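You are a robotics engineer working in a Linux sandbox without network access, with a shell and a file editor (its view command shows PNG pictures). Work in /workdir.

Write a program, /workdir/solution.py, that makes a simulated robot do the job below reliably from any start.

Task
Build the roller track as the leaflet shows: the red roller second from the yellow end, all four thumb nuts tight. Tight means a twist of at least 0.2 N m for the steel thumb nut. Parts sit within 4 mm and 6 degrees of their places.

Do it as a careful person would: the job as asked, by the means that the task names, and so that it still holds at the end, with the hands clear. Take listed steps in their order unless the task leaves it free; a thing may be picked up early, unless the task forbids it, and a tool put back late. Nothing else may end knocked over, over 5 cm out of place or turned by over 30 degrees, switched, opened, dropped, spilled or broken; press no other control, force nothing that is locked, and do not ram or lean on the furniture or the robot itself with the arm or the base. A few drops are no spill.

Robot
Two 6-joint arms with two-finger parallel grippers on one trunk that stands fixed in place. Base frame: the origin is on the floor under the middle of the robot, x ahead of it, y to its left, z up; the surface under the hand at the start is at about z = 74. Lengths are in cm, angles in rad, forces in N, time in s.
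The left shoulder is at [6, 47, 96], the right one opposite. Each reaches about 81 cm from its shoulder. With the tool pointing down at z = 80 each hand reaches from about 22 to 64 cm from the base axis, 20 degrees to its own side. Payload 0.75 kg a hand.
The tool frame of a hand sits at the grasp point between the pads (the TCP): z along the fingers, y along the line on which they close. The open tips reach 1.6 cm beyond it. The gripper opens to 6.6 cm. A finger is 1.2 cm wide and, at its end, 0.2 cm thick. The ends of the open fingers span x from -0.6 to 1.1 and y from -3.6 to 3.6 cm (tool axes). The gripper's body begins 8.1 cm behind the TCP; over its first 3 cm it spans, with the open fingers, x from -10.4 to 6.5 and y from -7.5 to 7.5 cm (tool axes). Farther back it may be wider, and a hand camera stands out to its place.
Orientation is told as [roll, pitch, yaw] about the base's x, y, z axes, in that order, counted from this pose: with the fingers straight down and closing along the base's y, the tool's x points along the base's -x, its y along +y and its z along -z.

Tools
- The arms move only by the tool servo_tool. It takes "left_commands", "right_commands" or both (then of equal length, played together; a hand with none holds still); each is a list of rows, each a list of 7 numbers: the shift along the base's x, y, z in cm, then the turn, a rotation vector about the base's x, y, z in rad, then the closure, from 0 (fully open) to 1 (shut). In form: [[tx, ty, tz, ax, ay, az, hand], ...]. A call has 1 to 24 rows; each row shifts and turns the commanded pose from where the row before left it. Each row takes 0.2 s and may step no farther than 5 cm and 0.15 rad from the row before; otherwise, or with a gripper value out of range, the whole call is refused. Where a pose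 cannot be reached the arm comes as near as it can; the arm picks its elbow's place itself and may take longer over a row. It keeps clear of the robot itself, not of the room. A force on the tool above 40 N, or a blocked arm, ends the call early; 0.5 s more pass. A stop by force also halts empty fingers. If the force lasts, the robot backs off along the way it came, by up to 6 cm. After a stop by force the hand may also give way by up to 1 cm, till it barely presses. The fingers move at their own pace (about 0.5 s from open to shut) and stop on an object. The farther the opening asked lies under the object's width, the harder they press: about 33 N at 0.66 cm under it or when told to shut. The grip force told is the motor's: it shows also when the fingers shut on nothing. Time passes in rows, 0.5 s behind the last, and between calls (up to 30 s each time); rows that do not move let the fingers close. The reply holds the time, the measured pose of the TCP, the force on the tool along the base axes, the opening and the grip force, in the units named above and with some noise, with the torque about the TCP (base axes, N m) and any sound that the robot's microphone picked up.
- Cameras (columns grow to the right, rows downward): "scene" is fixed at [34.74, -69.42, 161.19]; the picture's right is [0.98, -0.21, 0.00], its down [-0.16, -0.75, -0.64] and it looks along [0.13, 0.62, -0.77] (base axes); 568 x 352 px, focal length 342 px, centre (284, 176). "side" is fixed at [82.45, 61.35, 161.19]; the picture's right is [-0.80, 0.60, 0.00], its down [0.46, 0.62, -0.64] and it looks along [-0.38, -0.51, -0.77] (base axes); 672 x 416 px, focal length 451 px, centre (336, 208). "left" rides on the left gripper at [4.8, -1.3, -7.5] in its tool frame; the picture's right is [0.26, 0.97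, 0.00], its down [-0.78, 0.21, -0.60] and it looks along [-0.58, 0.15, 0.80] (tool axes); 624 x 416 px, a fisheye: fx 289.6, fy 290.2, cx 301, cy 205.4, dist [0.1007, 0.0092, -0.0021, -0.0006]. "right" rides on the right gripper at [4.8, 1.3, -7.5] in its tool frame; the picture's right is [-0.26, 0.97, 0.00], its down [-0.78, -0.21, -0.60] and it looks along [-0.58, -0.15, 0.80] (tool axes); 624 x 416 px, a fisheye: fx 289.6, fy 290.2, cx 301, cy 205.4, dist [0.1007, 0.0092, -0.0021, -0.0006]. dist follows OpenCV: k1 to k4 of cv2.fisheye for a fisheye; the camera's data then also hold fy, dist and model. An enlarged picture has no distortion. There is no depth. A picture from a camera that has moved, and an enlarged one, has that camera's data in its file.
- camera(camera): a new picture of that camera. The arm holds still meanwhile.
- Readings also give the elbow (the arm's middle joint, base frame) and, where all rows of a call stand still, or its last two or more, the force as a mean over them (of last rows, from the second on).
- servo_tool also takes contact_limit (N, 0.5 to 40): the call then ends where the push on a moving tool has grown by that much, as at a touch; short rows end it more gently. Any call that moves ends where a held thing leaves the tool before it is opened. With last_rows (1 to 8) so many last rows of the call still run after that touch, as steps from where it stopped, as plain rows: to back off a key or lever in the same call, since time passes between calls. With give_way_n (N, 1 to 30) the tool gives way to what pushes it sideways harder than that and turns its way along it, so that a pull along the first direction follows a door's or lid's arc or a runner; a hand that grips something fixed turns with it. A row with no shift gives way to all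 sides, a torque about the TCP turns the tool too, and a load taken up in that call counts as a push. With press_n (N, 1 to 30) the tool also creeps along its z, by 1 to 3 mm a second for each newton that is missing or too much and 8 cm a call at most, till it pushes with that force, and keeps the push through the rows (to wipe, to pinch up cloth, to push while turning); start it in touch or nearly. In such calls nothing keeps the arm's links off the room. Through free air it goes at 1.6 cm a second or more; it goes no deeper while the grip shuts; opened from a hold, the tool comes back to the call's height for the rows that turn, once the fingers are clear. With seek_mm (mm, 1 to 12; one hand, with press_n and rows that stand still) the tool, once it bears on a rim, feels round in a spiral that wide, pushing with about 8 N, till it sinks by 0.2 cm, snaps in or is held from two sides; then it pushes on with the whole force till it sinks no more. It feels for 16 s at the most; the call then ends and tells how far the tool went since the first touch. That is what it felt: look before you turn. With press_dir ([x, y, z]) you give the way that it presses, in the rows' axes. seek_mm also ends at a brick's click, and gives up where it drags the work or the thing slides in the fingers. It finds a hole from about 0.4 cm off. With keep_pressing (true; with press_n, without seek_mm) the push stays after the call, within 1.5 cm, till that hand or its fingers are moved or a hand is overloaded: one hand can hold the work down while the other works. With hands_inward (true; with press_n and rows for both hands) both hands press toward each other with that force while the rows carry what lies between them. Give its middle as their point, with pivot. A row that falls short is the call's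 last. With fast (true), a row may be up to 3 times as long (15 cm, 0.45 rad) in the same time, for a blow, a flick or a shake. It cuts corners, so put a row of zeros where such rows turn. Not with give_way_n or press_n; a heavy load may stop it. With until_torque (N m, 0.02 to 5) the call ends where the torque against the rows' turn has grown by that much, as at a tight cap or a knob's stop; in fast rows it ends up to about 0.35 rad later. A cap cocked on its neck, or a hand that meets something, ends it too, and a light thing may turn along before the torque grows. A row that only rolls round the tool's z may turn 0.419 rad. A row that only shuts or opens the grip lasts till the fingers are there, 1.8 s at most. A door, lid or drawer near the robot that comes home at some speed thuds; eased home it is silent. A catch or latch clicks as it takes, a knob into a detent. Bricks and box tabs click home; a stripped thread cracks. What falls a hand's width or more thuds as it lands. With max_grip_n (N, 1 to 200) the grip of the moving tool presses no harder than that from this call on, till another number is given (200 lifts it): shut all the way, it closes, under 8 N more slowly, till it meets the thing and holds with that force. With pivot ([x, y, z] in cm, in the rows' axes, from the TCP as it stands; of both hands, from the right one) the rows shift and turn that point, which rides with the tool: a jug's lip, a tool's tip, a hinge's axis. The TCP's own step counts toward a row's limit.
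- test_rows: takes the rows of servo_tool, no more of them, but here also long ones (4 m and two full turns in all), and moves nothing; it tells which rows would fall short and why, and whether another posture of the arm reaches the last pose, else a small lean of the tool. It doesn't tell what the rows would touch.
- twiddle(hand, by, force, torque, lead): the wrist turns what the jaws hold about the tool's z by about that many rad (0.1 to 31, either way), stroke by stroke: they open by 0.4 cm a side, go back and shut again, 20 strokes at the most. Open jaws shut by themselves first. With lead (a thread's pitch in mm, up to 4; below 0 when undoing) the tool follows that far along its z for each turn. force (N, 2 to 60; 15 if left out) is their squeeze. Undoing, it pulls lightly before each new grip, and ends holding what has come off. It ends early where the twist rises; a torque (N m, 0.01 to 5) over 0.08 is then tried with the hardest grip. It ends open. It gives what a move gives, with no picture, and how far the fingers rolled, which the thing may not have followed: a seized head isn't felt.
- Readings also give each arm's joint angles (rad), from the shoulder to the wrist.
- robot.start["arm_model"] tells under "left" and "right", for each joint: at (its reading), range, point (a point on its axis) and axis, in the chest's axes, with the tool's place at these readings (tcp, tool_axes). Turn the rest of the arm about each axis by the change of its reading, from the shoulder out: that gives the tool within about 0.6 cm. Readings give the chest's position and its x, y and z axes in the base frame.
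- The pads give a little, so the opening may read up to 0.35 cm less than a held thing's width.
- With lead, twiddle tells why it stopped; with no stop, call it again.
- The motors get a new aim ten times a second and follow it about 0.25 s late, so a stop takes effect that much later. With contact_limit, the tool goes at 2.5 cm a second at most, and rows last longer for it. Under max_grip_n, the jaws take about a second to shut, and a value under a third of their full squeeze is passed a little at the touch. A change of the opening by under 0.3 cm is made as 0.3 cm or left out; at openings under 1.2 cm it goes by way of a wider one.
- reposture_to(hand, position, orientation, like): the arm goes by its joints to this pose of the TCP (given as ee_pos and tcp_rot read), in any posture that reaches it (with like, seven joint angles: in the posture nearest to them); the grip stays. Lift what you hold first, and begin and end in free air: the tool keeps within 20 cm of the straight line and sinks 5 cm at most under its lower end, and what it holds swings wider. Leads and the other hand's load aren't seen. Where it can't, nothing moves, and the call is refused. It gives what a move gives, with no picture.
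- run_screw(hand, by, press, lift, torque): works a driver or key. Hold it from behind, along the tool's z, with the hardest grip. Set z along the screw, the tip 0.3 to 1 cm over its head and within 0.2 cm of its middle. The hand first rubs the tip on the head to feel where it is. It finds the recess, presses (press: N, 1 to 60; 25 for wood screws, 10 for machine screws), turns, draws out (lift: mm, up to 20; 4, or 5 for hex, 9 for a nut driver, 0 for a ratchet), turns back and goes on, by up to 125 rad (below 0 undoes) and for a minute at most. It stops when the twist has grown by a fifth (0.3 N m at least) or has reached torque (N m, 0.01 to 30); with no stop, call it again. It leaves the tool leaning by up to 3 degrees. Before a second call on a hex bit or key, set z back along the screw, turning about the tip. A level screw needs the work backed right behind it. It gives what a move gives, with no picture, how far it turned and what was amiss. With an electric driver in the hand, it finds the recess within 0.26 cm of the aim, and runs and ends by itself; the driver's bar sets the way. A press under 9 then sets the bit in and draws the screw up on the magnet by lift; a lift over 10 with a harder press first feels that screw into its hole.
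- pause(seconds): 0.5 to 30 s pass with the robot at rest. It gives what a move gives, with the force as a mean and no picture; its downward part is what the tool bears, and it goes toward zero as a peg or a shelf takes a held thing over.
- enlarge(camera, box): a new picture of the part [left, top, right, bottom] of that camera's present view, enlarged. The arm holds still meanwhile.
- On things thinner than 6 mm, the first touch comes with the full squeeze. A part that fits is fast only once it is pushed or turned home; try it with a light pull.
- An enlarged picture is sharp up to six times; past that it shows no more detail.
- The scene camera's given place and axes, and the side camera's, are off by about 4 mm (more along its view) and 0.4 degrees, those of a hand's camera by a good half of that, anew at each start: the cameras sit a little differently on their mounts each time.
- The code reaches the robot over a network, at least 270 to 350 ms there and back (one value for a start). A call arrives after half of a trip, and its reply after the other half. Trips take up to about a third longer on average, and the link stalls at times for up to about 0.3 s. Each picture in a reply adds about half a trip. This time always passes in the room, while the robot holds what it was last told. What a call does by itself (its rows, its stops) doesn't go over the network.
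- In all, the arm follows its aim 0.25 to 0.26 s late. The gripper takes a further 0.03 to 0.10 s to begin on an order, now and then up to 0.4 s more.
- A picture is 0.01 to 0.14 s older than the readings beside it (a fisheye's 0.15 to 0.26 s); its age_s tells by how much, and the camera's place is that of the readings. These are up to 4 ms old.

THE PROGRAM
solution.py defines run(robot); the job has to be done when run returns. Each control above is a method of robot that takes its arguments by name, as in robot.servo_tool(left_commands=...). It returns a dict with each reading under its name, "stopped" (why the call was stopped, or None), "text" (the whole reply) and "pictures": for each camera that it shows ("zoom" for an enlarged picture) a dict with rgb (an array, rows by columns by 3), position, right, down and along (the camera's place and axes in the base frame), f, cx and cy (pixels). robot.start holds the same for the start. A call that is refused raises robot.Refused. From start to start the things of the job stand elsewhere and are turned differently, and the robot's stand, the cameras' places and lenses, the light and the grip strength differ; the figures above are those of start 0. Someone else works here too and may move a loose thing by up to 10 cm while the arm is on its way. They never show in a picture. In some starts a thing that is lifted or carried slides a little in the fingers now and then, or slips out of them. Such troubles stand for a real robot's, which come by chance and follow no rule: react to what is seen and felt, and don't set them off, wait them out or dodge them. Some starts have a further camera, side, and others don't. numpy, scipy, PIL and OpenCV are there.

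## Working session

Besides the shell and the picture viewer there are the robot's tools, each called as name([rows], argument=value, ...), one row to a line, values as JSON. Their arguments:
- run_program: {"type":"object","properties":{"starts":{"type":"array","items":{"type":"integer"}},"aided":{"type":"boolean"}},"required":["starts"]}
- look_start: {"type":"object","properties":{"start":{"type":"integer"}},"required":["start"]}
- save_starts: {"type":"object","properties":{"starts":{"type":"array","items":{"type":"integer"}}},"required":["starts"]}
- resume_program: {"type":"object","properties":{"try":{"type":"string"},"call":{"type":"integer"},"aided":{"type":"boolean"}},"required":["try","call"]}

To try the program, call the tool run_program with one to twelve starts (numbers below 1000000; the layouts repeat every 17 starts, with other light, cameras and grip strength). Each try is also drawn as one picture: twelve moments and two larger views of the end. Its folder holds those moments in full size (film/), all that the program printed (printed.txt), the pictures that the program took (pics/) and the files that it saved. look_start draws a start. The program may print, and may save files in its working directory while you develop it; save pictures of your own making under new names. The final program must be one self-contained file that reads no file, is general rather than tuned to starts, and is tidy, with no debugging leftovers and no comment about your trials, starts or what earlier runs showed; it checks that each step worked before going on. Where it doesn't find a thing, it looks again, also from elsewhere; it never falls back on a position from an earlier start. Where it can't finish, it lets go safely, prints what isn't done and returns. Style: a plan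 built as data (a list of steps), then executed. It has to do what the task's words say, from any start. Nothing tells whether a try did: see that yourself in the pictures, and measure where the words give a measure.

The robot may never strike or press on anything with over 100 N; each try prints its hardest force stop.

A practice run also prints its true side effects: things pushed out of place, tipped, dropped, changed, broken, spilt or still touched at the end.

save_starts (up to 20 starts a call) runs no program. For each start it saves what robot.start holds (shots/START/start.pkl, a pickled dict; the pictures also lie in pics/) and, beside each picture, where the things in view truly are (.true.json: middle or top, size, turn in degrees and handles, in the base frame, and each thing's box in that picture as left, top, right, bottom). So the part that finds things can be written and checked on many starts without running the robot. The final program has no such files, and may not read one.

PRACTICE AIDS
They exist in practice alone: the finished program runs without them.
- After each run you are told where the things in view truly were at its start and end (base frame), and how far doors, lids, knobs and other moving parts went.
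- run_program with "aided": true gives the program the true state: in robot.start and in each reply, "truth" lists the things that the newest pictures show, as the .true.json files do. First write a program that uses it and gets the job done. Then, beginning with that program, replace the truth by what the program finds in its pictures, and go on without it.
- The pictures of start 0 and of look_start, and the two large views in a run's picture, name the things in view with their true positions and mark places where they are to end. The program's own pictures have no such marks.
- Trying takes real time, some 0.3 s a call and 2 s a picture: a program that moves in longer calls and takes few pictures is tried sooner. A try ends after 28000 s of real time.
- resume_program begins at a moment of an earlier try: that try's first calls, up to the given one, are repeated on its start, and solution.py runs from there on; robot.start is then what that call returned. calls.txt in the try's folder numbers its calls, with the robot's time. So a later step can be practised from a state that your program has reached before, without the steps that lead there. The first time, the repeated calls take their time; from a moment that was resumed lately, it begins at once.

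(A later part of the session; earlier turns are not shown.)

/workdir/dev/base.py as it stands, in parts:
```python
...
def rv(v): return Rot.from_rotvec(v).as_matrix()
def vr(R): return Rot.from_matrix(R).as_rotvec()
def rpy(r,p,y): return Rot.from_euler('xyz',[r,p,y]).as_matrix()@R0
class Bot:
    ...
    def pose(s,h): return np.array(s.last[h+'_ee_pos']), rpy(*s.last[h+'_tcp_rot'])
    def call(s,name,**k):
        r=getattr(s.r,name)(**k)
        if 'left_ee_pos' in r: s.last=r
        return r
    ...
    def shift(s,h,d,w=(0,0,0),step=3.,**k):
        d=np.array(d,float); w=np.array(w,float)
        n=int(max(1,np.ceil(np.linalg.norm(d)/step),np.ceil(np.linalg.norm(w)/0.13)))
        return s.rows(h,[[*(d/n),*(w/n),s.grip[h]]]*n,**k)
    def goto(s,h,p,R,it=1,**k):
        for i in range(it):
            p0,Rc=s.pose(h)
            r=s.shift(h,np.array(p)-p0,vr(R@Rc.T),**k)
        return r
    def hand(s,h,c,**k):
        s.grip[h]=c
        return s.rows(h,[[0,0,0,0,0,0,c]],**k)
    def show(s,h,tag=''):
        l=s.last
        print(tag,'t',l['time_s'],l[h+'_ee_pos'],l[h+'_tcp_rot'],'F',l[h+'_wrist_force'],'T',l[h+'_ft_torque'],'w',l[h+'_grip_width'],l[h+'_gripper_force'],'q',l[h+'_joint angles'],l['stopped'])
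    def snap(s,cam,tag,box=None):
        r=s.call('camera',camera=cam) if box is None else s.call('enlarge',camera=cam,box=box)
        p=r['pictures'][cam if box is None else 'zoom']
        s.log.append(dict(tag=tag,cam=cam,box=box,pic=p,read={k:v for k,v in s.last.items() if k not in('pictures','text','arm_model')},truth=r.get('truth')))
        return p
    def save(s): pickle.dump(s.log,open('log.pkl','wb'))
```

View /tmp/a.png

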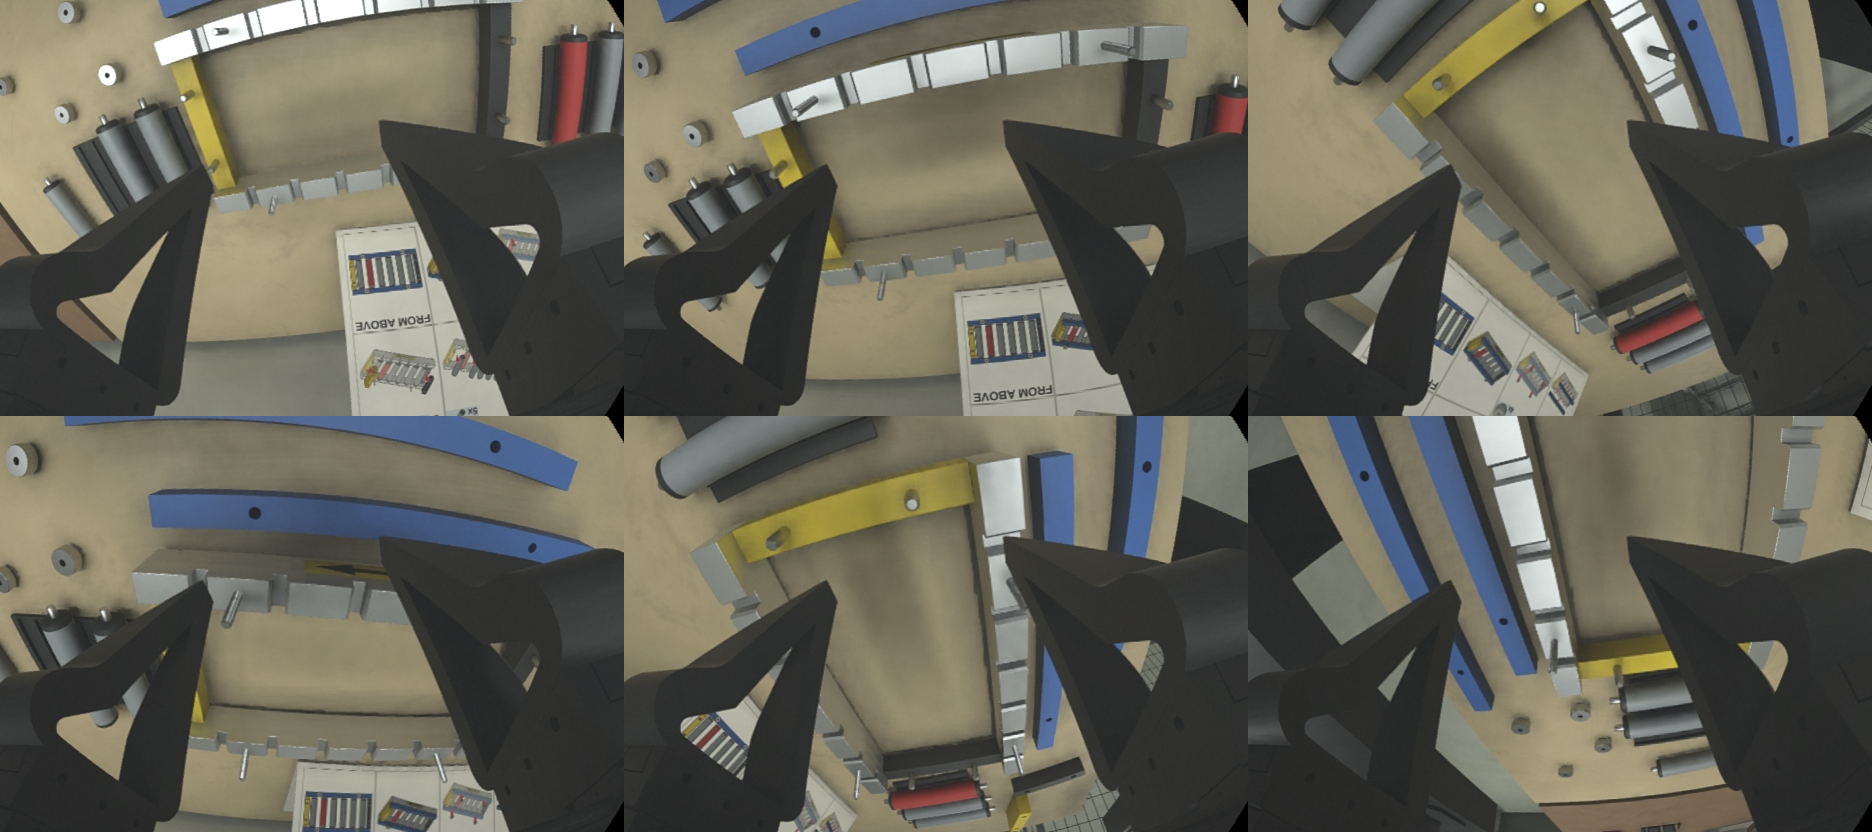

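View /tmp/b.png

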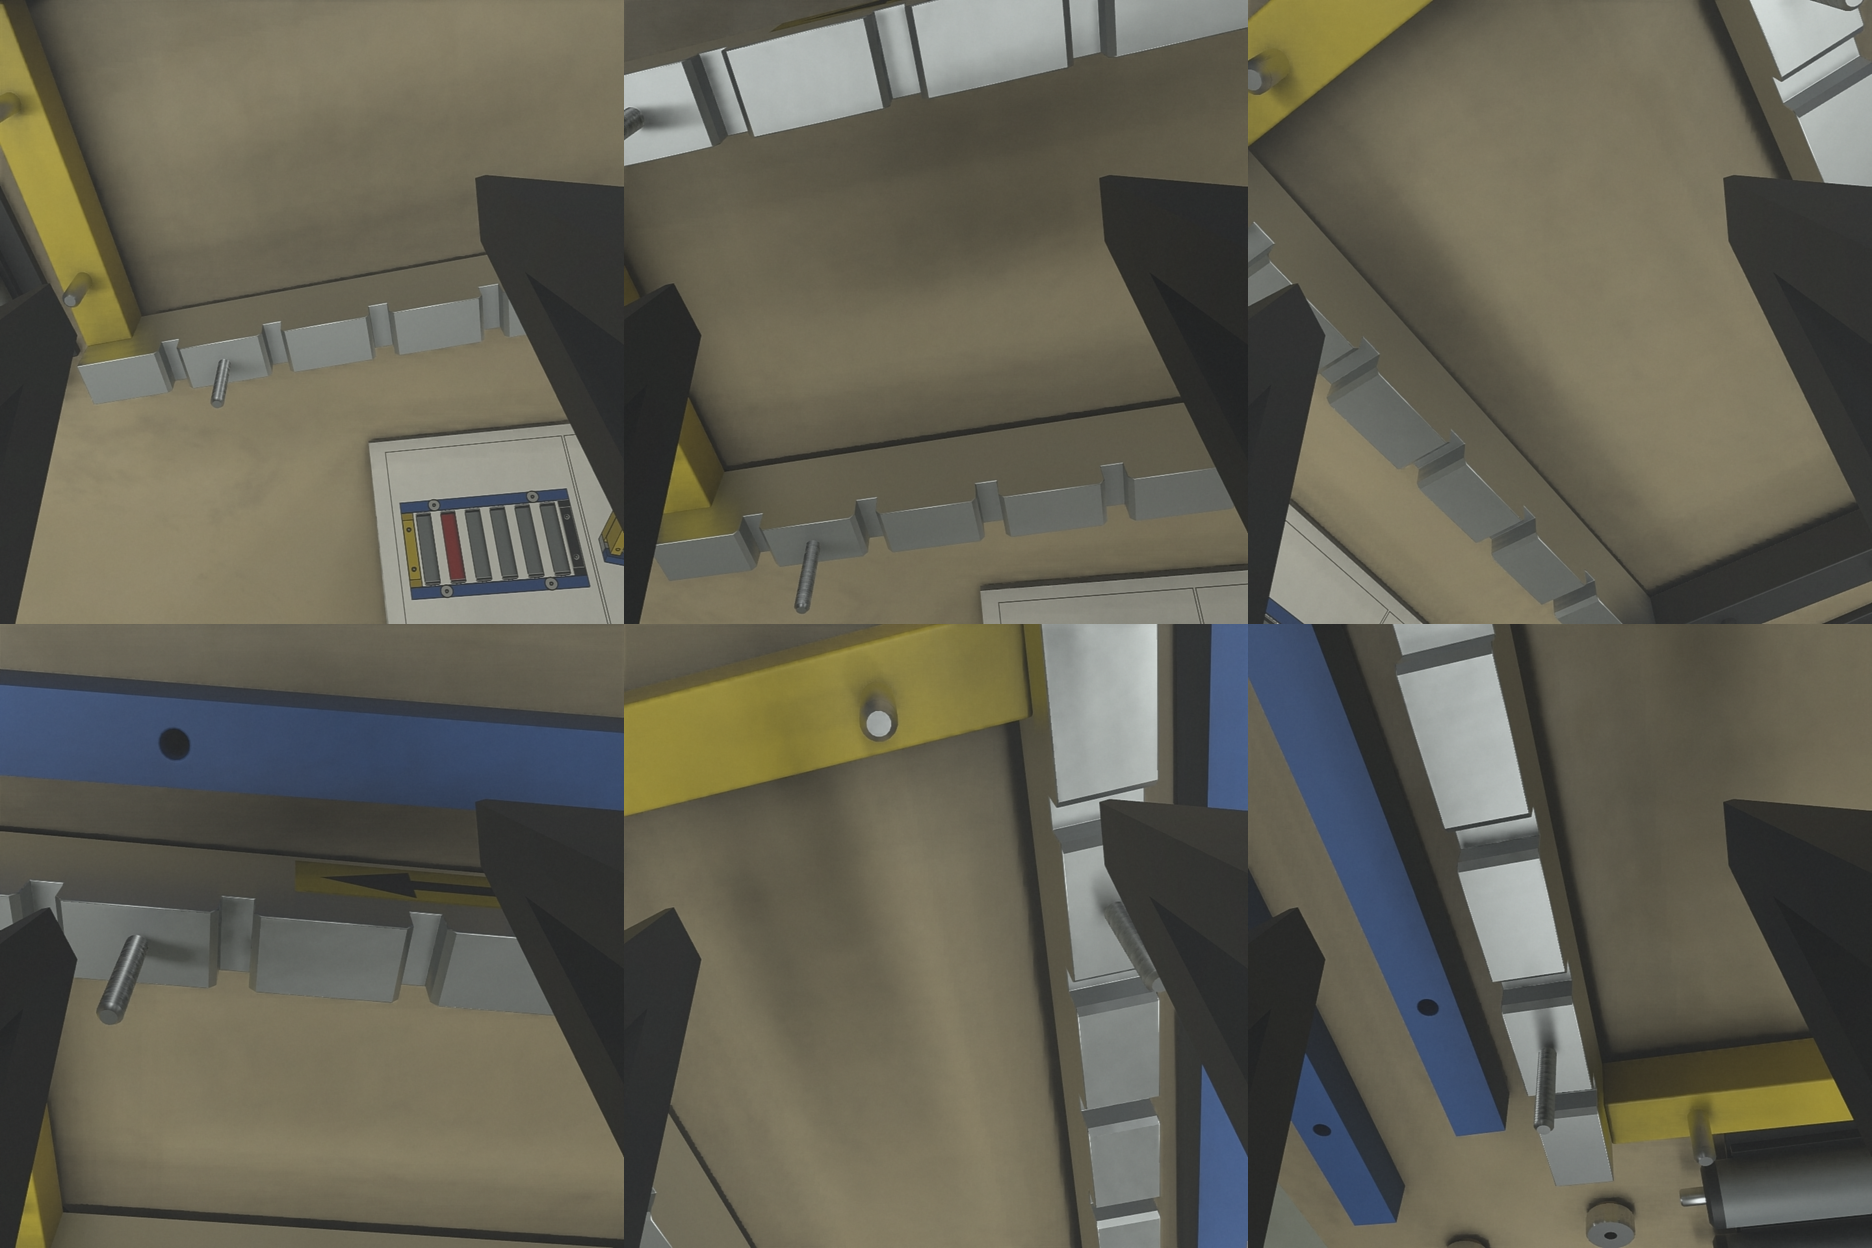

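```bash
cd /workdir; pip list 2>/dev/null | head -30; which gcc g++; cat > dev/e2.py <<'EOF'
def fk(m,q):
    R=np.eye(3); t=np.zeros(3)
    for i in range(7):
        a=np.array(m['axis'][i]); 
        if not a.any(): continue
        Ri=rv(a/np.linalg.norm(a)*(q[i]-m['at'][i])); p=np.array(m['point'][i])
        t=t+R@(p-Ri@p); R=R@Ri
    A=Rot.from_matrix(np.array(m['tool_axes']).T).as_matrix()
    return R@np.array(m['tcp'])+t+[0,0,96], R@A
def run(robot):
    b=Bot(robot); t0=time.time(); print('begin',t0)
    rng=np.random.default_rng(int(robot.start['right_ee_pos'][0]*100))
    M=robot.start['arm_model']
    H=('left','right')
    cmd={h:(b.pose(h)[0],rpy(0,0,0)) for h in H}
    data=[]
    def both(tg,extra=0):
        n=1
        D={}
        for h in H:
            d=tg[h][0]-cmd[h][0]; w=vr(tg[h][1]@cmd[h][1].T); D[h]=(d,w)
            n=int(max(n,np.ceil(np.linalg.norm(d)/3),np.ceil(np.linalg.norm(w)/0.13)))
        r=b.call('servo_tool',**{h+'_commands':[[*map(float,D[h][0]/n),*map(float,D[h][1]/n),0.]]*n+[[0]*7]*extra for h in H})
        for h in H: cmd[h]=tg[h]
        data.append(dict(cmd=dict(cmd),n=n,extra=extra,read={k:v for k,v in r.items() if k not in('pictures','text','truth')}))
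        if r['stopped']: print(r['stopped'])
    for P in ([38,17,86],[50,35,84]):
        both({'left':(np.array(P,float),rpy(0,0,0)),'right':(np.array(P)*[1.,-1,1],rpy(0,0,0))})
        q0={h:np.array(b.last[h+'_joint angles']) for h in H}
        q={h:q0[h].copy() for h in H}
        for k in range(22):
            sc=[0.004,0.008,0.015,0.025][k%4]
            for h in H:
                dq=rng.normal(size=7)*sc*[0.7,0.7,0,1,2,2,2]-0.3*(q[h]-q0[h]); q[h]=q[h]+dq
            both({h:fk(M[h],q[h]) for h in H},extra=[0,0,3][k%3])
    pickle.dump((M,data),open('fric.pkl','wb'))
    print('fric done',time.time()-t0)
    fr=[t for t in robot.start['truth'] if t['name']=='track frame'][0]
    y=np.radians(fr['yaw']); c=np.array(fr['centre'])
    g=c+15.9*np.array([np.cos(y),np.sin(y),0])
    h='right'
    b.shift(h,[0,0,5]); b.hand(h,0.3)
    b.goto(h,[g[0],g[1],85],rpy(0,0,y+np.pi/2),it=2); b.snap(h,'above')
    b.goto(h,[g[0],g[1],77],rpy(0,0,y+np.pi/2),it=2); b.show(h); b.snap(h,'at')
    b.hand(h,1.); b.show(h); b.snap(h,'shut')
    for k in range(4):
        b.shift(h,[0,1.6,0],step=0.8); b.show(h,'drag')
    b.snap(h,'dragged')
    b.hand(h,0.3); b.shift(h,[0,0,10])
    b.save(); print('end',time.time())
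EOF
cat dev/base.py dev/e2.py > solution.py
```

```text
which: no gcc in (/usr/local/sbin:/usr/local/bin:/usr/sbin:/usr/bin:/sbin:/bin)
which: no g++ in (/usr/local/sbin:/usr/local/bin:/usr/sbin:/usr/bin:/sbin:/bin)
```

run_program(starts=[10,27,44], aided=true)

```text
start 10: the program ran to its end; ended at 81 s after 63 calls; force stops 0; side effects: none; picture: runs/004_start10/film.png
truly, at the start (base frame, cm): track frame middle [49.2, -6.4, 78.0], turned -92.0 degrees; plain roller middle [52.6, 32.1, 76.1], turned -88.0 degrees; plain roller middle [52.8, 26.1, 76.1], turned -88.0 degrees; plain roller middle [51.8, -28.4, 76.1], turned -89.0 degrees; plain roller middle [51.9, -34.4, 76.1], turned -89.0 degrees; brake roller middle [53.1, 20.1, 76.1], turned -88.0 degrees; plain roller middle [56.7, -49.7, 75.5], turned 97.0 degrees; guide rail middle [29.5, -10.9, 75.1], turned -93.0 degrees; guide rail middle [35.9, -5.4, 75.1], turned -91.0 degrees; end stop middle [40.1, 36.8, 76.3], turned 170.0 degrees; entry block middle [34.6, 24.4, 75.3], turned 101.0 degrees; steel thumb nut middle [31.3, -33.7, 74.7], turned -75.0 degrees; steel thumb nut middle [41.4, -41.0, 74.7], turned 121.0 degrees; steel thumb nut middle [39.6, -31.8, 74.7], turned -66.0 degrees; steel thumb nut middle [34.2, -49.4, 74.7], turned 149.0 degrees; roller rest middle [52.8, 26.1, 74.5], turned -88.0 degrees
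truly, at the end (base frame, cm): track frame middle [49.7, -4.5, 78.0], turned -91.0 degrees; plain roller middle [52.6, 32.1, 76.1], turned -88.0 degrees; plain roller middle [52.8, 26.1, 76.1], turned -88.0 degrees; plain roller middle [51.8, -28.4, 76.1], turned -89.0 degrees; plain roller middle [51.9, -34.4, 76.1], turned -89.0 degrees; brake roller middle [53.1, 20.1, 76.1], turned -88.0 degrees; plain roller middle [56.7, -49.7, 75.5], turned 97.0 degrees; guide rail middle [29.5, -10.9, 75.1], turned -93.0 degrees; guide rail middle [35.9, -5.4, 75.1], turned -91.0 degrees; end stop middle [40.1, 36.8, 76.3], turned 170.0 degrees; entry block middle [34.6, 24.4, 75.3], turned 101.0 degrees; steel thumb nut middle [31.3, -33.7, 74.7], turned -75.0 degrees; steel thumb nut middle [41.4, -41.0, 74.7], turned 121.0 degrees; steel thumb nut middle [39.6, -31.8, 74.7], turned -66.0 degrees; steel thumb nut middle [34.2, -49.4, 74.7], turned 149.0 degrees; roller rest middle [52.8, 26.1, 74.5], turned -88.0 degrees
begin 1798134983.9143572
fric done 57.28305625915527
 t 70.2 [48.79, -22.31, 76.98] [0.002, 0.002, -0.035] F [1.3, 0.3, 3.1] T [-0.09, 0.11, -0.05] w 4.59 0.1 q [0.522, 0.745, 0.0, 1.429, 0.003, 0.967, 0.555] None
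 t 72.0 [48.64, -21.78, 76.94] [0.007, -0.003, -0.035] F [6.4, 3.8, 3.6] T [-0.04, 0.18, -0.05] w 2.39 25.4 q [0.532, 0.747, 0.0, 1.429, 0.007, 0.958, 0.564] None
drag t 73.7 [48.68, -21.75, 76.89] [-0.006, 0.011, -0.04] F [-13.7, -10.8, 10.4] T [0.45, -0.26, 0.09] w 2.39 25.2 q [0.534, 0.759, 0.0, 1.407, 0.002, 0.988, 0.572] None
drag t 75.0 [48.74, -21.72, 76.81] [-0.028, 0.031, -0.053] F [-24.3, -21.4, 18.2] T [0.27, 0.03, 0.16] w 2.42 24.6 q [0.536, 0.782, 0.0, 1.367, -0.007, 1.037, 0.592] None
drag t 76.3 [49.54, -21.07, 76.53] [-0.035, 0.026, -0.047] F [-19.2, -22.5, 16.8] T [-0.18, 0.43, 0.4] w 2.45 25.0 q [0.543, 0.817, 0.0, 1.306, -0.016, 1.061, 0.597] None
drag t 77.5 [50.19, -20.16, 76.49] [-0.037, 0.019, -0.056] F [-12.4, -20.1, 7.5] T [-0.15, 0.31, 0.55] w 2.48 25.3 q [0.553, 0.848, 0.0, 1.244, -0.023, 1.087, 0.62] None
end 1798135071.4619823

start 27: the program ran to its end; ended at 79 s after 63 calls; force stops 0; side effects: none; picture: runs/004_start27/film.png
truly, at the start (base frame, cm): track frame middle [49.2, -6.4, 78.0], turned -92.0 degrees; plain roller middle [52.6, 32.1, 76.1], turned -88.0 degrees; plain roller middle [52.8, 26.1, 76.1], turned -88.0 degrees; plain roller middle [51.8, -28.4, 76.1], turned -89.0 degrees; plain roller middle [51.9, -34.4, 76.1], turned -89.0 degrees; brake roller middle [53.1, 20.1, 76.1], turned -88.0 degrees; plain roller middle [56.7, -49.7, 75.5], turned 97.0 degrees; guide rail middle [29.5, -10.9, 75.1], turned -93.0 degrees; guide rail middle [35.9, -5.4, 75.1], turned -91.0 degrees; end stop middle [40.1, 36.8, 76.3], turned 170.0 degrees; entry block middle [34.6, 24.4, 75.3], turned 101.0 degrees; steel thumb nut middle [31.3, -33.7, 74.7], turned -75.0 degrees; steel thumb nut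 middle [41.4, -41.0, 74.7], turned 121.0 degrees; steel thumb nut middle [39.6, -31.8, 74.7], turned -66.0 degrees; steel thumb nut middle [34.2, -49.4, 74.7], turned 149.0 degrees; roller rest middle [51.9, -34.4, 74.5], turned -89.0 degrees
truly, at the end (base frame, cm): track frame middle [49.8, -4.5, 78.0], turned -91.0 degrees; plain roller middle [52.6, 32.1, 76.1], turned -88.0 degrees; plain roller middle [52.8, 26.1, 76.1], turned -88.0 degrees; plain roller middle [51.8, -28.4, 76.1], turned -89.0 degrees; plain roller middle [51.9, -34.4, 76.1], turned -89.0 degrees; brake roller middle [53.1, 20.1, 76.1], turned -88.0 degrees; plain roller middle [56.7, -49.7, 75.5], turned 97.0 degrees; guide rail middle [29.5, -10.9, 75.1], turned -93.0 degrees; guide rail middle [35.9, -5.4, 75.1], turned -91.0 degrees; end stop middle [40.1, 36.8, 76.3], turned 170.0 degrees; entry block middle [34.6, 24.4, 75.3], turned 101.0 degrees; steel thumb nut middle [31.3, -33.7, 74.7], turned -75.0 degrees; steel thumb nut middle [41.4, -41.0, 74.7], turned 121.0 degrees; steel thumb nut middle [39.6, -31.8, 74.7], turned -66.0 degrees; steel thumb nut middle [34.2, -49.4, 74.7], turned 149.0 degrees; roller rest middle [52.8, 26.1, 74.5], turned -88.0 degrees
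begin 1798134987.142496
fric done 55.83565592765808
 t 68.1 [48.44, -22.54, 76.72] [-0.003, 0.007, -0.042] F [-6.3, -3.8, 1.6] T [0.02, -0.13, 0.02] w 4.61 0.1 q [0.522, 0.744, 0.0, 1.443, 0.002, 0.963, 0.562] None
 t 69.8 [48.26, -21.79, 76.73] [0.005, 0.002, -0.038] F [1.4, 2.8, 4.0] T [-0.01, 0.05, -0.07] w 2.4 22.2 q [0.536, 0.745, 0.0, 1.442, 0.007, 0.955, 0.569] None
drag t 71.5 [48.3, -21.77, 76.68] [-0.009, 0.018, -0.044] F [-15.7, -11.5, 9.3] T [0.43, -0.14, 0.06] w 2.4 22.0 q [0.536, 0.757, 0.0, 1.417, 0.003, 0.986, 0.576] None
drag t 72.7 [48.64, -21.61, 76.5] [-0.025, 0.026, -0.047] F [-20.5, -18.3, 11.3] T [0.28, -0.04, 0.19] w 2.41 21.9 q [0.539, 0.782, 0.0, 1.375, -0.007, 1.021, 0.588] None
drag t 73.9 [49.45, -20.92, 76.37] [-0.029, 0.021, -0.051] F [-14.2, -17.7, 9.4] T [0.05, 0.25, 0.31] w 2.45 21.9 q [0.546, 0.815, 0.0, 1.314, -0.014, 1.047, 0.602] None
drag t 75.3 [50.03, -20.02, 76.3] [-0.033, 0.016, -0.061] F [-11.7, -17.8, 4.9] T [0.18, 0.04, 0.26] w 2.47 21.7 q [0.557, 0.845, 0.0, 1.257, -0.021, 1.072, 0.627] None
end 1798135072.8269546

start 44: the program ran to its end; ended at 80 s after 63 calls; force stops 0; side effects: none; picture: runs/004_start44/film.png
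truly, at the start (base frame, cm): track frame middle [49.2, -6.4, 78.0], turned -92.0 degrees; plain roller middle [52.6, 32.1, 76.1], turned -88.0 degrees; plain roller middle [52.8, 26.1, 76.1], turned -88.0 degrees; plain roller middle [51.8, -28.4, 76.1], turned -89.0 degrees; plain roller middle [51.9, -34.4, 76.1], turned -89.0 degrees; brake roller middle [53.1, 20.1, 76.1], turned -88.0 degrees; plain roller middle [56.7, -49.7, 75.5], turned 97.0 degrees; guide rail middle [29.5, -10.9, 75.1], turned -93.0 degrees; guide rail middle [35.9, -5.4, 75.1], turned -91.0 degrees; end stop middle [40.1, 36.8, 76.3], turned 170.0 degrees; entry block middle [34.6, 24.4, 75.3], turned 101.0 degrees; steel thumb nut middle [31.3, -33.7, 74.7], turned -75.0 degrees; steel thumb nut middle [41.4, -41.0, 74.7], turned 121.0 degrees; steel thumb nut middle [39.6, -31.8, 74.7], turned -66.0 degrees; steel thumb nut middle [34.2, -49.4, 74.7], turned 149.0 degrees; roller rest middle [51.9, -34.4, 74.5], turned -89.0 degrees
truly, at the end (base frame, cm): track frame middle [49.7, -4.6, 78.0], turned -91.0 degrees; plain roller middle [52.6, 32.1, 76.1], turned -88.0 degrees; plain roller middle [52.8, 26.1, 76.1], turned -88.0 degrees; plain roller middle [51.8, -28.4, 76.1], turned -89.0 degrees; plain roller middle [51.9, -34.4, 76.1], turned -89.0 degrees; brake roller middle [53.1, 20.1, 76.1], turned -88.0 degrees; plain roller middle [56.7, -49.7, 75.5], turned 97.0 degrees; guide rail middle [29.5, -10.9, 75.1], turned -93.0 degrees; guide rail middle [35.9, -5.4, 75.1], turned -91.0 degrees; end stop middle [40.1, 36.8, 76.3], turned 170.0 degrees; entry block middle [34.6, 24.4, 75.3], turned 101.0 degrees; steel thumb nut middle [31.3, -33.7, 74.7], turned -75.0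 degrees; steel thumb nut middle [41.4, -41.0, 74.7], turned 121.0 degrees; steel thumb nut middle [39.6, -31.8, 74.7], turned -66.0 degrees; steel thumb nut middle [34.2, -49.4, 74.7], turned 149.0 degrees; roller rest middle [52.8, 26.1, 74.5], turned -88.0 degrees
begin 1798134987.2561615
fric done 55.881099700927734
 t 68.8 [48.75, -22.27, 76.95] [0.0, -0.003, -0.037] F [2.1, 1.4, 3.4] T [-0.16, 0.23, 0.01] w 4.59 0.1 q [0.525, 0.744, 0.0, 1.435, -0.002, 0.96, 0.56] None
 t 70.6 [48.54, -21.83, 76.89] [0.007, -0.006, -0.035] F [-5.8, -0.7, 0.9] T [0.13, -0.49, -0.08] w 2.37 32.9 q [0.534, 0.744, 0.0, 1.438, 0.003, 0.953, 0.565] None
drag t 72.3 [48.62, -21.79, 76.82] [-0.007, 0.014, -0.04] F [-14.4, -11.9, 10.3] T [0.46, -0.21, 0.04] w 2.4 32.7 q [0.534, 0.761, 0.0, 1.407, 0.002, 0.99, 0.571] None
drag t 73.5 [48.77, -21.66, 76.69] [-0.027, 0.029, -0.047] F [-20.4, -19.6, 15.1] T [0.22, 0.2, 0.22] w 2.4 32.7 q [0.538, 0.782, 0.0, 1.367, -0.007, 1.031, 0.586] None
drag t 74.7 [49.56, -21.07, 76.43] [-0.032, 0.023, -0.037] F [-18.0, -20.6, 12.1] T [0.1, 0.29, 0.37] w 2.4 32.6 q [0.543, 0.815, 0.0, 1.311, -0.016, 1.052, 0.586] None
drag t 76.0 [50.19, -20.2, 76.37] [-0.037, 0.016, -0.041] F [-13.0, -20.6, 7.5] T [0.4, -0.09, 0.49] w 2.43 33.6 q [0.553, 0.848, 0.0, 1.25, -0.023, 1.079, 0.604] None
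end 1798135074.2004197
```

```bash
cd /workdir; ls runs; for d in runs/00[4-9]*; do grep -E 'begin|end|done' $d/printed.txt; done
```

```text
001_start0
003_start10
004_start10
004_start27
004_start44
begin 1798134983.9143572
fric done 57.28305625915527
end 1798135071.4619823
begin 1798134987.142496
fric done 55.83565592765808
end 1798135072.8269546
begin 1798134987.2561615
fric done 55.881099700927734
end 1798135074.2004197
```

```bash
cd /workdir; python3 -c "
import pkgutil; print([m.name for m in pkgutil.iter_modules() if m.ispkg and 'site-packages' in str(m.module_finder.path)])"
cat > dev/an1.py <<'EOF'
import sys; sys.path.insert(0,'dev')
from base import *
exec(open('dev/e2.py').read().split('def run')[0])
import glob
np.set_printoptions(precision=1,suppress=True,linewidth=200)
def jac(m,q):
    p,R=fk(m,q); J=np.zeros((6,7))
    for i in range(7):
        d=np.zeros(7); d[i]=1e-5; p1,R1=fk(m,q+d); J[:,i]=np.r_[p1-p,vr(R1@R.T)]/1e-5
    return J
def ik(m,p,R,q):
    q=q.copy()
    for k in range(8):
        p1,R1=fk(m,q); q+=np.linalg.pinv(jac(m,q))@np.r_[p-p1,vr(R@R1.T)]
    return q
if __name__=='__main__':
  for d in sorted(glob.glob('runs/004*'))[:1]:
    M,data=pickle.load(open(d+'/fric.pkl','rb'))
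    for h in ('left','right')[1:]:
        m=M[h]; prev=None
        for e in data:
            r=e['read']; q=np.array(r[h+'_joint angles'])
            p=np.array(r[h+'_ee_pos']); R=rpy(*r[h+'_tcp_rot'])
            qm=ik(m,p,R,q); qc=ik(m,*e['cmd'][h],q)
            J=jac(m,qm); tau=J.T@np.r_[np.array(r[h+'_wrist_force'])/100,r[h+'_ft_torque']]
            I=[0,1,3,4,5,6]
            if prev is not None: print(e['extra'],'dcmd',np.round(1000*(qc-prev[0])[I]).astype(int),'dq',np.round(1000*(qm-prev[1])[I]).astype(int),'err',np.round(1000*(qc-qm)[I]).astype(int),'tau',np.round(10*tau[I]).astype(int),'q-qm',np.round(1000*(q-qm)[I]).astype(int))
            prev=qc,qm
EOF
python3 dev/an1.py
```

```text
['OpenGL', 'PIL', 'absl', 'etils', 'fsspec', 'glfw', 'importlib_resources', 'mujoco', 'numpy', 'scipy', 'zipp']
0 dcmd [  1 -10  24  -5  22  -9] dq [ 0  2  1 -3 16 -7] err [ 0 -1  2  2 -5 -1] tau [ -1  -9 -16   1  -9   0] q-qm [ 0  0  2 -1 -2  0]
0 dcmd [  6   1   7 -20  15 -26] dq [  6   0   6 -18  15 -23] err [ 0 -1  3 -1 -5 -3] tau [ -1 -10 -19   0 -11   0] q-qm [-1  0  1  0 -1  1]
3 dcmd [ -2   5  -9   4 -48  25] dq [  0   3  -2   2 -35  16] err [ -2   1  -4   1 -17   6] tau [ 3  1 23  1 18  0] q-qm [-1  1 -1 -1  0  0]
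0 dcmd [-39   0 -16  64 163  41] dq [-37  -1 -14  58 149  43] err [-4  2 -7  8 -3  4] tau [ 6  7 29  1 15 -1] q-qm [ 0  0  0 -1  0  1]
0 dcmd [  9   0   8  -8 -42  -8] dq [  1   2  -5   0 -30  -3] err [  4  -1   6   0 -15  -2] tau [ -2  -8 -11   0  -2   0] q-qm [ 0  0  1  2 -1  0]
3 dcmd [  3   3  11 -17   4  10] dq [  6   0  13 -17  -3   5] err [ 1  3  4  0 -8  3] tau [ -4 -12 -11   0  -1   0] q-qm [ 0  0 -2  0  1 -2]
0 dcmd [ 10  -3 -23  25 -24 -81] dq [ 11   0 -11  15 -18 -72] err [  0  -1  -8  10 -14  -7] tau [ 0  6 20 -1 14  0] q-qm [ 1  1 -1  1  1  0]
0 dcmd [ 15  15  18 -18   5 127] dq [ 14  10  -2  -7   3 110] err [  1   4  12  -1 -12  10] tau [ -3 -12  -9  -1  -2   0] q-qm [ 1  0  1 -1  0 -1]
3 dcmd [  2 -13   5  -7 -15 -20] dq [  2   0   8  -6 -10  -5] err [  1  -8   8  -2 -17  -5] tau [ -5  -6 -21  -1 -10   1] q-qm [-1  0  0  0 -1 -1]
0 dcmd [  4  -2  -9  -6 -21 -33] dq [  5   0   0  -9 -22 -34] err [  0 -11  -1   0 -16  -3] tau [-4  3 -5 -1 -3  0] q-qm [ 1  0  1  0 -1  0]
0 dcmd [ 4  0  4 40 -9 16] dq [  3  -1   1  32 -11  12] err [  0 -10   2   8 -14   1] tau [ -3  -7 -26  -2 -12  -1] q-qm [ 0  1 -2  1  0 -1]
3 dcmd [-16   9  -5 -65   3 -83] dq [-12   0   1 -57   0 -81] err [ -4  -1  -3   0 -12   0] tau [ 1 -4  4  1  5  0] q-qm [ 0 -1  1  0  0  1]
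0 dcmd [  1  -7   8  11 -10  16] dq [  0   0   1   4 -10  12] err [ -4  -7   4   7 -11   3] tau [  3  -8 -23  -1 -10  -1] q-qm [ 0  1 -1 -1  0 -1]
0 dcmd [ -7   2   5 -25 -21 -10] dq [ -5   0   4 -18 -18  -6] err [ -6  -6   4   0 -14   0] tau [ -2  -9 -19   0  -7   0] q-qm [ 0 -1 -1  0  0  1]
3 dcmd [-8  0 -4 -1 51 41] dq [-9  1 -1 -2 46 34] err [-4 -7  1  1 -8  7] tau [-1 -2 -4  0 -2  0] q-qm [ 0 -2  2  2 -2 -1]
0 dcmd [  0 -15  -2 -27 -19   8] dq [ -3  -2   1 -21 -10   9] err [ -1 -20  -2  -5 -17   7] tau [ 0 14 -2  1 -6  1] q-qm [1 0 1 0 0 1]
0 dcmd [ -1   5   0  27 -22 -13] dq [  1  -1   0  16 -23  -5] err [ -3 -15  -2   6 -16  -2] tau [  1   6 -12  -1  -9   0] q-qm [0 0 0 0 0 0]
3 dcmd [  6  -5  -1  10  -1 -11] dq [ 2  0  0  9 -3 -6] err [  1 -19  -3   7 -15  -7] tau [-2 13 -3 -2 -7  0] q-qm [-1  1  1  2  1 -2]
0 dcmd [ 5 -1 12  5 -9 64] dq [ 5  0  3  5 -7 55] err [  1 -20   6   6 -17   2] tau [  1  -1 -29  -1 -18  -1] q-qm [ 1  0 -1 -2  1  0]
0 dcmd [ 10   4  -7 -41 -42 -30] dq [ 11   0   0 -30 -42 -26] err [  0 -15  -1  -5 -16  -2] tau [ 0  4 -6  1 -3  1] q-qm [ 1  0  0  0  0 -2]
3 dcmd [-2  1  5 12 -3 -7] dq [ 0  0  3  1 -9 -6] err [ -2 -15   1   6 -11  -2] tau [  1  -3 -28  -1 -17  -1] q-qm [ 0  0  1  1 -1  1]
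0 dcmd [ -3  -6  -7  22  -6 -23] dq [  0  -1   1  19  -6 -19] err [ -5 -20  -7   9 -11  -6] tau [-1 13 -5 -1 -7  0] q-qm [ 0  1  1  1  0 -1]
0 dcmd [-485  102  -90   20   12 -484] dq [-489   80  -92   23   13 -484] err [ -1   1  -5   6 -11  -6] tau [ 1  7 33  0 18  0] q-qm [ 0 -2  1  1 -2  0]
0 dcmd [ 3  0 12  0 18  1] dq [ 0  1  0  4 14 -7] err [ 2  1  7  2 -7  2] tau [  0 -13 -15  -1  -7   0] q-qm [-1  1  0 -1  0  0]
0 dcmd [ -2   3 -10 -17  21  -4] dq [  0   2  -1 -11  18  -2] err [ 0  2 -2 -4 -5  0] tau [ 0 -2 12  1  7  0] q-qm [-1  0  3  0  0 -1]
3 dcmd [ 4  1 -2 18  9  8] dq [ 3  2  0  8 15  5] err [  1   1  -4   5 -11   4] tau [ 0  4 29 -1 17 -1] q-qm [ 1  0 -1  1 -1  0]
0 dcmd [-18  -6  36 119 -51  17] dq [-14   0  24 119 -45  16] err [ -3  -5   8   5 -17   5] tau [ -3 -13 -19  -1  -6  -1] q-qm [0 0 0 0 0 0]
0 dcmd [  4   5 -12 -51   0 -14] dq [  0   0   1 -44  -1  -4] err [  1   0  -4  -2 -16  -6] tau [-4  9 29 -1 16  1] q-qm [ 0  0 -1  1 -2  0]
3 dcmd [ 10 -12 -22   7   2 -10] dq [ 13   0 -13   1   1 -13] err [ -2 -13 -12   4 -14  -3] tau [-2 10 13 -2  6  0] q-qm [ 1 -1  2  1 -2  0]
0 dcmd [-20 -12   2 -36   4  19] dq [-21  -1  -1 -30  -1  10] err [ -1 -24 -10  -2 -10   6] tau [ 1 22 11  1 -3  0] q-qm [ 0 -1  0  2 -2 -1]
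0 dcmd [ 18   8 -65 -40   8 -31] dq [ 17  -2 -59 -45   3 -20] err [  0 -14 -15   3  -5  -4] tau [ 0 17 16  1  5  1] q-qm [-2  1 -2  0  0 -1]
3 dcmd [  1   2  22 -11  -6   8] dq [ 0  1 -2 -3  2 -4] err [  1 -12   8  -5 -13   8] tau [ -2  -3 -15   0  -9   1] q-qm [ 1  0  0 -1  0  1]
0 dcmd [  0  14  12  17 -39 -10] dq [  1   0  16   6 -37   1] err [  0   2   5   7 -15  -3] tau [ -4 -17 -17  -2  -4   0] q-qm [0 0 0 2 1 0]
0 dcmd [22 -6  7 33  2 10] dq [22  1  6 32 -1  3] err [  0  -5   5   8 -12   4] tau [ -2  -8 -18  -2  -9  -1] q-qm [ 1 -1  1 -1 -1  1]
3 dcmd [ -3   6 -30  56  60 -31] dq [  0  -1 -14  58  52 -21] err [ -3   1 -11   7  -5  -5] tau [ 4 16 33 -1 15 -1] q-qm [ 0  0  1 -1 -1  0]
0 dcmd [ -7  -4  15 -24  -7  15] dq [ -8   0   1 -14  -1   4] err [ -2  -3   3  -3 -10   6] tau [ 6 -3  2  3  1  0] q-qm [ 1  0 -2  0  2  1]
0 dcmd [-10  -2  26  -3  13  -4] dq [-10   0  24  -6  10   1] err [-3 -5  5  0 -7  2] tau [ -3  -7 -18   0 -12   0] q-qm [ 0  0  0  1 -1  0]
3 dcmd [  0  14  11  -9 -16  74] dq [ -1   4  15  -7 -13  69] err [-2  5  1 -2 -9  7] tau [  3 -15 -11   2   1   0] q-qm [ 1 -1  1  0 -1  1]
0 dcmd [ 1 -5 22 13 27  5] dq [ 1  0 17  5 23  6] err [-1  0  6  6 -6  6] tau [  0 -10 -13  -1  -7  -1] q-qm [ 0 -1  1  0 -1  0]
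0 dcmd [ -1  -5  -2 -29  -1 -19] dq [ -1   0   5 -15   2 -15] err [ -1  -5  -1  -8 -10   2] tau [  3  -1 -14   3 -10   1] q-qm [ 0 -1  0 -1 -1  1]
3 dcmd [  5  -6  -4 -12 -14   8] dq [  3  -2   4 -20 -12   3] err [  1  -8  -9   0 -12   7] tau [  0   2 -10   1  -6   0] q-qm [-1  1 -2  2  2  0]
0 dcmd [-13   3  19 -52   9 -19] dq [-10   1   8 -49   5  -9] err [-3 -7  2 -4 -8 -3] tau [  1  -6 -22   1 -15   0] q-qm [ 0  0  0 -1  1  0]
0 dcmd [ 39 -13  -7 -22 -22 -97] dq [  36    0    4  -22  -18 -100] err [  0 -19  -9  -4 -13   0] tau [ -1   5 -19   0 -13   1] q-qm [-1 -1  1  0  0  0]
3 dcmd [-13   3 -10   9  -3  31] dq [-10  -2  -9   2  -2  24] err [ -2 -14 -10   3 -13   7] tau [-1 20 13 -1  0  0] q-qm [ 0 -1  0  0  0 -1]
0 dcmd [ -2  11  -3  30 -15  32] dq [ -1   0  -4  28 -10  31] err [ -4  -3  -8   5 -18   8] tau [-1 10 23 -1 13  0] q-qm [ 0 -1  1  0 -2  2]
```

```bash
cd /workdir; cat > dev/ba0.py <<'EOF'
import sys; sys.path.insert(0,'dev')
from base import *
from scipy.optimize import least_squares
np.set_printoptions(precision=2,suppress=True,linewidth=200)
L=pickle.load(open('runs/003_start10/log.pkl','rb'))
V=[l for l in L if l['box'] is None]
def proj(p,Pc):
    if p.get('model')=='fisheye':
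        r=np.hypot(Pc[...,0],Pc[...,1]); th=np.arctan2(r,Pc[...,2]); k=p['dist']; t2=th*th
        d=th*(1+t2*(k[0]+t2*(k[1]+t2*(k[2]+t2*k[3]))))/np.maximum(r,1e-9)
        return np.stack([p['f']*d*Pc[...,0]+p['cx'],p['fy']*d*Pc[...,1]+p['cy']],-1)
    return np.stack([p['f']*Pc[...,0]/Pc[...,2]+p['cx'],p['f']*Pc[...,1]/Pc[...,2]+p['cy']],-1)
obs={0:dict(noy=(154,43),niy=(164,66),fiy=(215,197),foy=(220,212),sfy=(272,212),pny=(184,98),pnb=(513,41),pfb=(507,120)),
1:dict(noy=(109,112),niy=(118,137),nob=(563,27),nib=(561,56),sny=(173,113),sfy=(256,297)),
2:dict(foy=(126,119),fiy=(145,103),pny=(292,8),pfy=(191,84),sny=(423,56),sfb=(329,333)),
3:dict(noy=(133,157),niy=(135,185),sny=(228,208),sfy=(243,363),sfb=(444,365)),
4:dict(noy=(397,43),niy=(351,48),pny=(288,88),pfy=(149,126),foy=(66,137),sfb=(233,381),snb=(398,356)),
5:dict(noy=(312,280),niy=(333,278),sny=(307,256),pny=(370,269))}
def pts(g):
    Wo,Wi,H,sx,px,py,pz=g; D={}
    for a,sy in (('n',-1),('f',1)):
        for e,s in (('y',1),('b',-1)):
            D[a+'o'+e]=(17*s,Wo*sy,H); D[a+'i'+e]=(17*s,Wi*sy,H); D['s'+a+e]=(sx*s,(Wo+Wi)/2*sy,8.1); D['p'+a+e]=(px*s,py*sy,pz)
    return D
Rf=rv([0,0,np.radians(-92)]); tf=np.array([49.2,-6.4,74])
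def cam(v,x):
    p=v['pic']; R=Rot.from_matrix(np.array([p['right'],p['down'],p['along']]).T).as_matrix()
    return rv(x[3:])@R, p['position']+x[:3]
def res(x):
    D=pts(x[:7]); out=[]
    for i,o in obs.items():
        c=x[7+6*i:13+6*i]; R,t=cam(V[i],c)
        P=np.array([D[k] for k in o])@Rf.T+tf
        out+=list((proj(V[i]['pic'],(P-t)@R)-np.array(list(o.values()))).ravel())
        out+=list(c[:3]/1.)+list(c[3:]/0.1)
    return np.array(out)
if __name__=='__main__':
    s=least_squares(res,np.r_[9.8,7.4,4.6,9,15.5,4,5,np.zeros(36)])
    print(s.x[:7],np.sqrt(np.mean(s.fun**2)))
    for i in range(6):
        c=s.x[7+6*i:13+6*i]; R,t=cam(V[i],c); p=V[i]['pic']
        tcp=np.array(V[i]['read']['right_ee_pos'])
        print(c[:3],np.degrees(c[3:]),'tcp err',t+rv(c[3:])@(tcp-p['position'])-tcp, V[i]['read']['right_joint angles'])
    pickle.dump(s.x,open('/tmp/ba0.pkl','wb'))
EOF
python3 dev/ba0.py
```

```text
[ 9.76  7.59  4.91  9.95 15.83  3.98  5.11] 0.7025398890932423
[ 0.25 -0.04  0.93] [-1.27  2.58  0.94] tcp err [-0.07 -0.14  0.75] [0.745, 0.764, 0.0, 0.667, 0.002, 1.716, 0.75]
[ 0.33 -0.26  0.8 ] [-0.84  2.47  0.71] tcp err [ 0.02 -0.31  0.62] [0.826, 0.686, 0.0, 1.065, 0.0, 1.391, 0.826]
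[ 0.11 -0.36  0.73] [-0.58  2.88  0.62] tcp err [-0.31 -0.41  0.56] [0.621, 0.625, 0.0, 1.176, -0.003, 1.337, -0.583]
[ 0.43 -0.35  0.85] [-0.76  2.96  0.5 ] tcp err [ 0.03 -0.41  0.6 ] [0.864, 0.489, 0.0, 1.555, -0.002, 1.093, 0.559]
[ 0.13 -0.67  0.65] [0.25 3.06 0.35] tcp err [-0.3  -0.63  0.61] [0.604, 0.536, 0.0, 1.482, 0.0, 1.126, -0.965]
[0.95 0.43 1.09] [-1.03  3.82  1.4 ] tcp err [0.57 0.26 1.27] [0.852, 0.78, 0.0, 0.981, 0.002, 1.382, 2.423]
```

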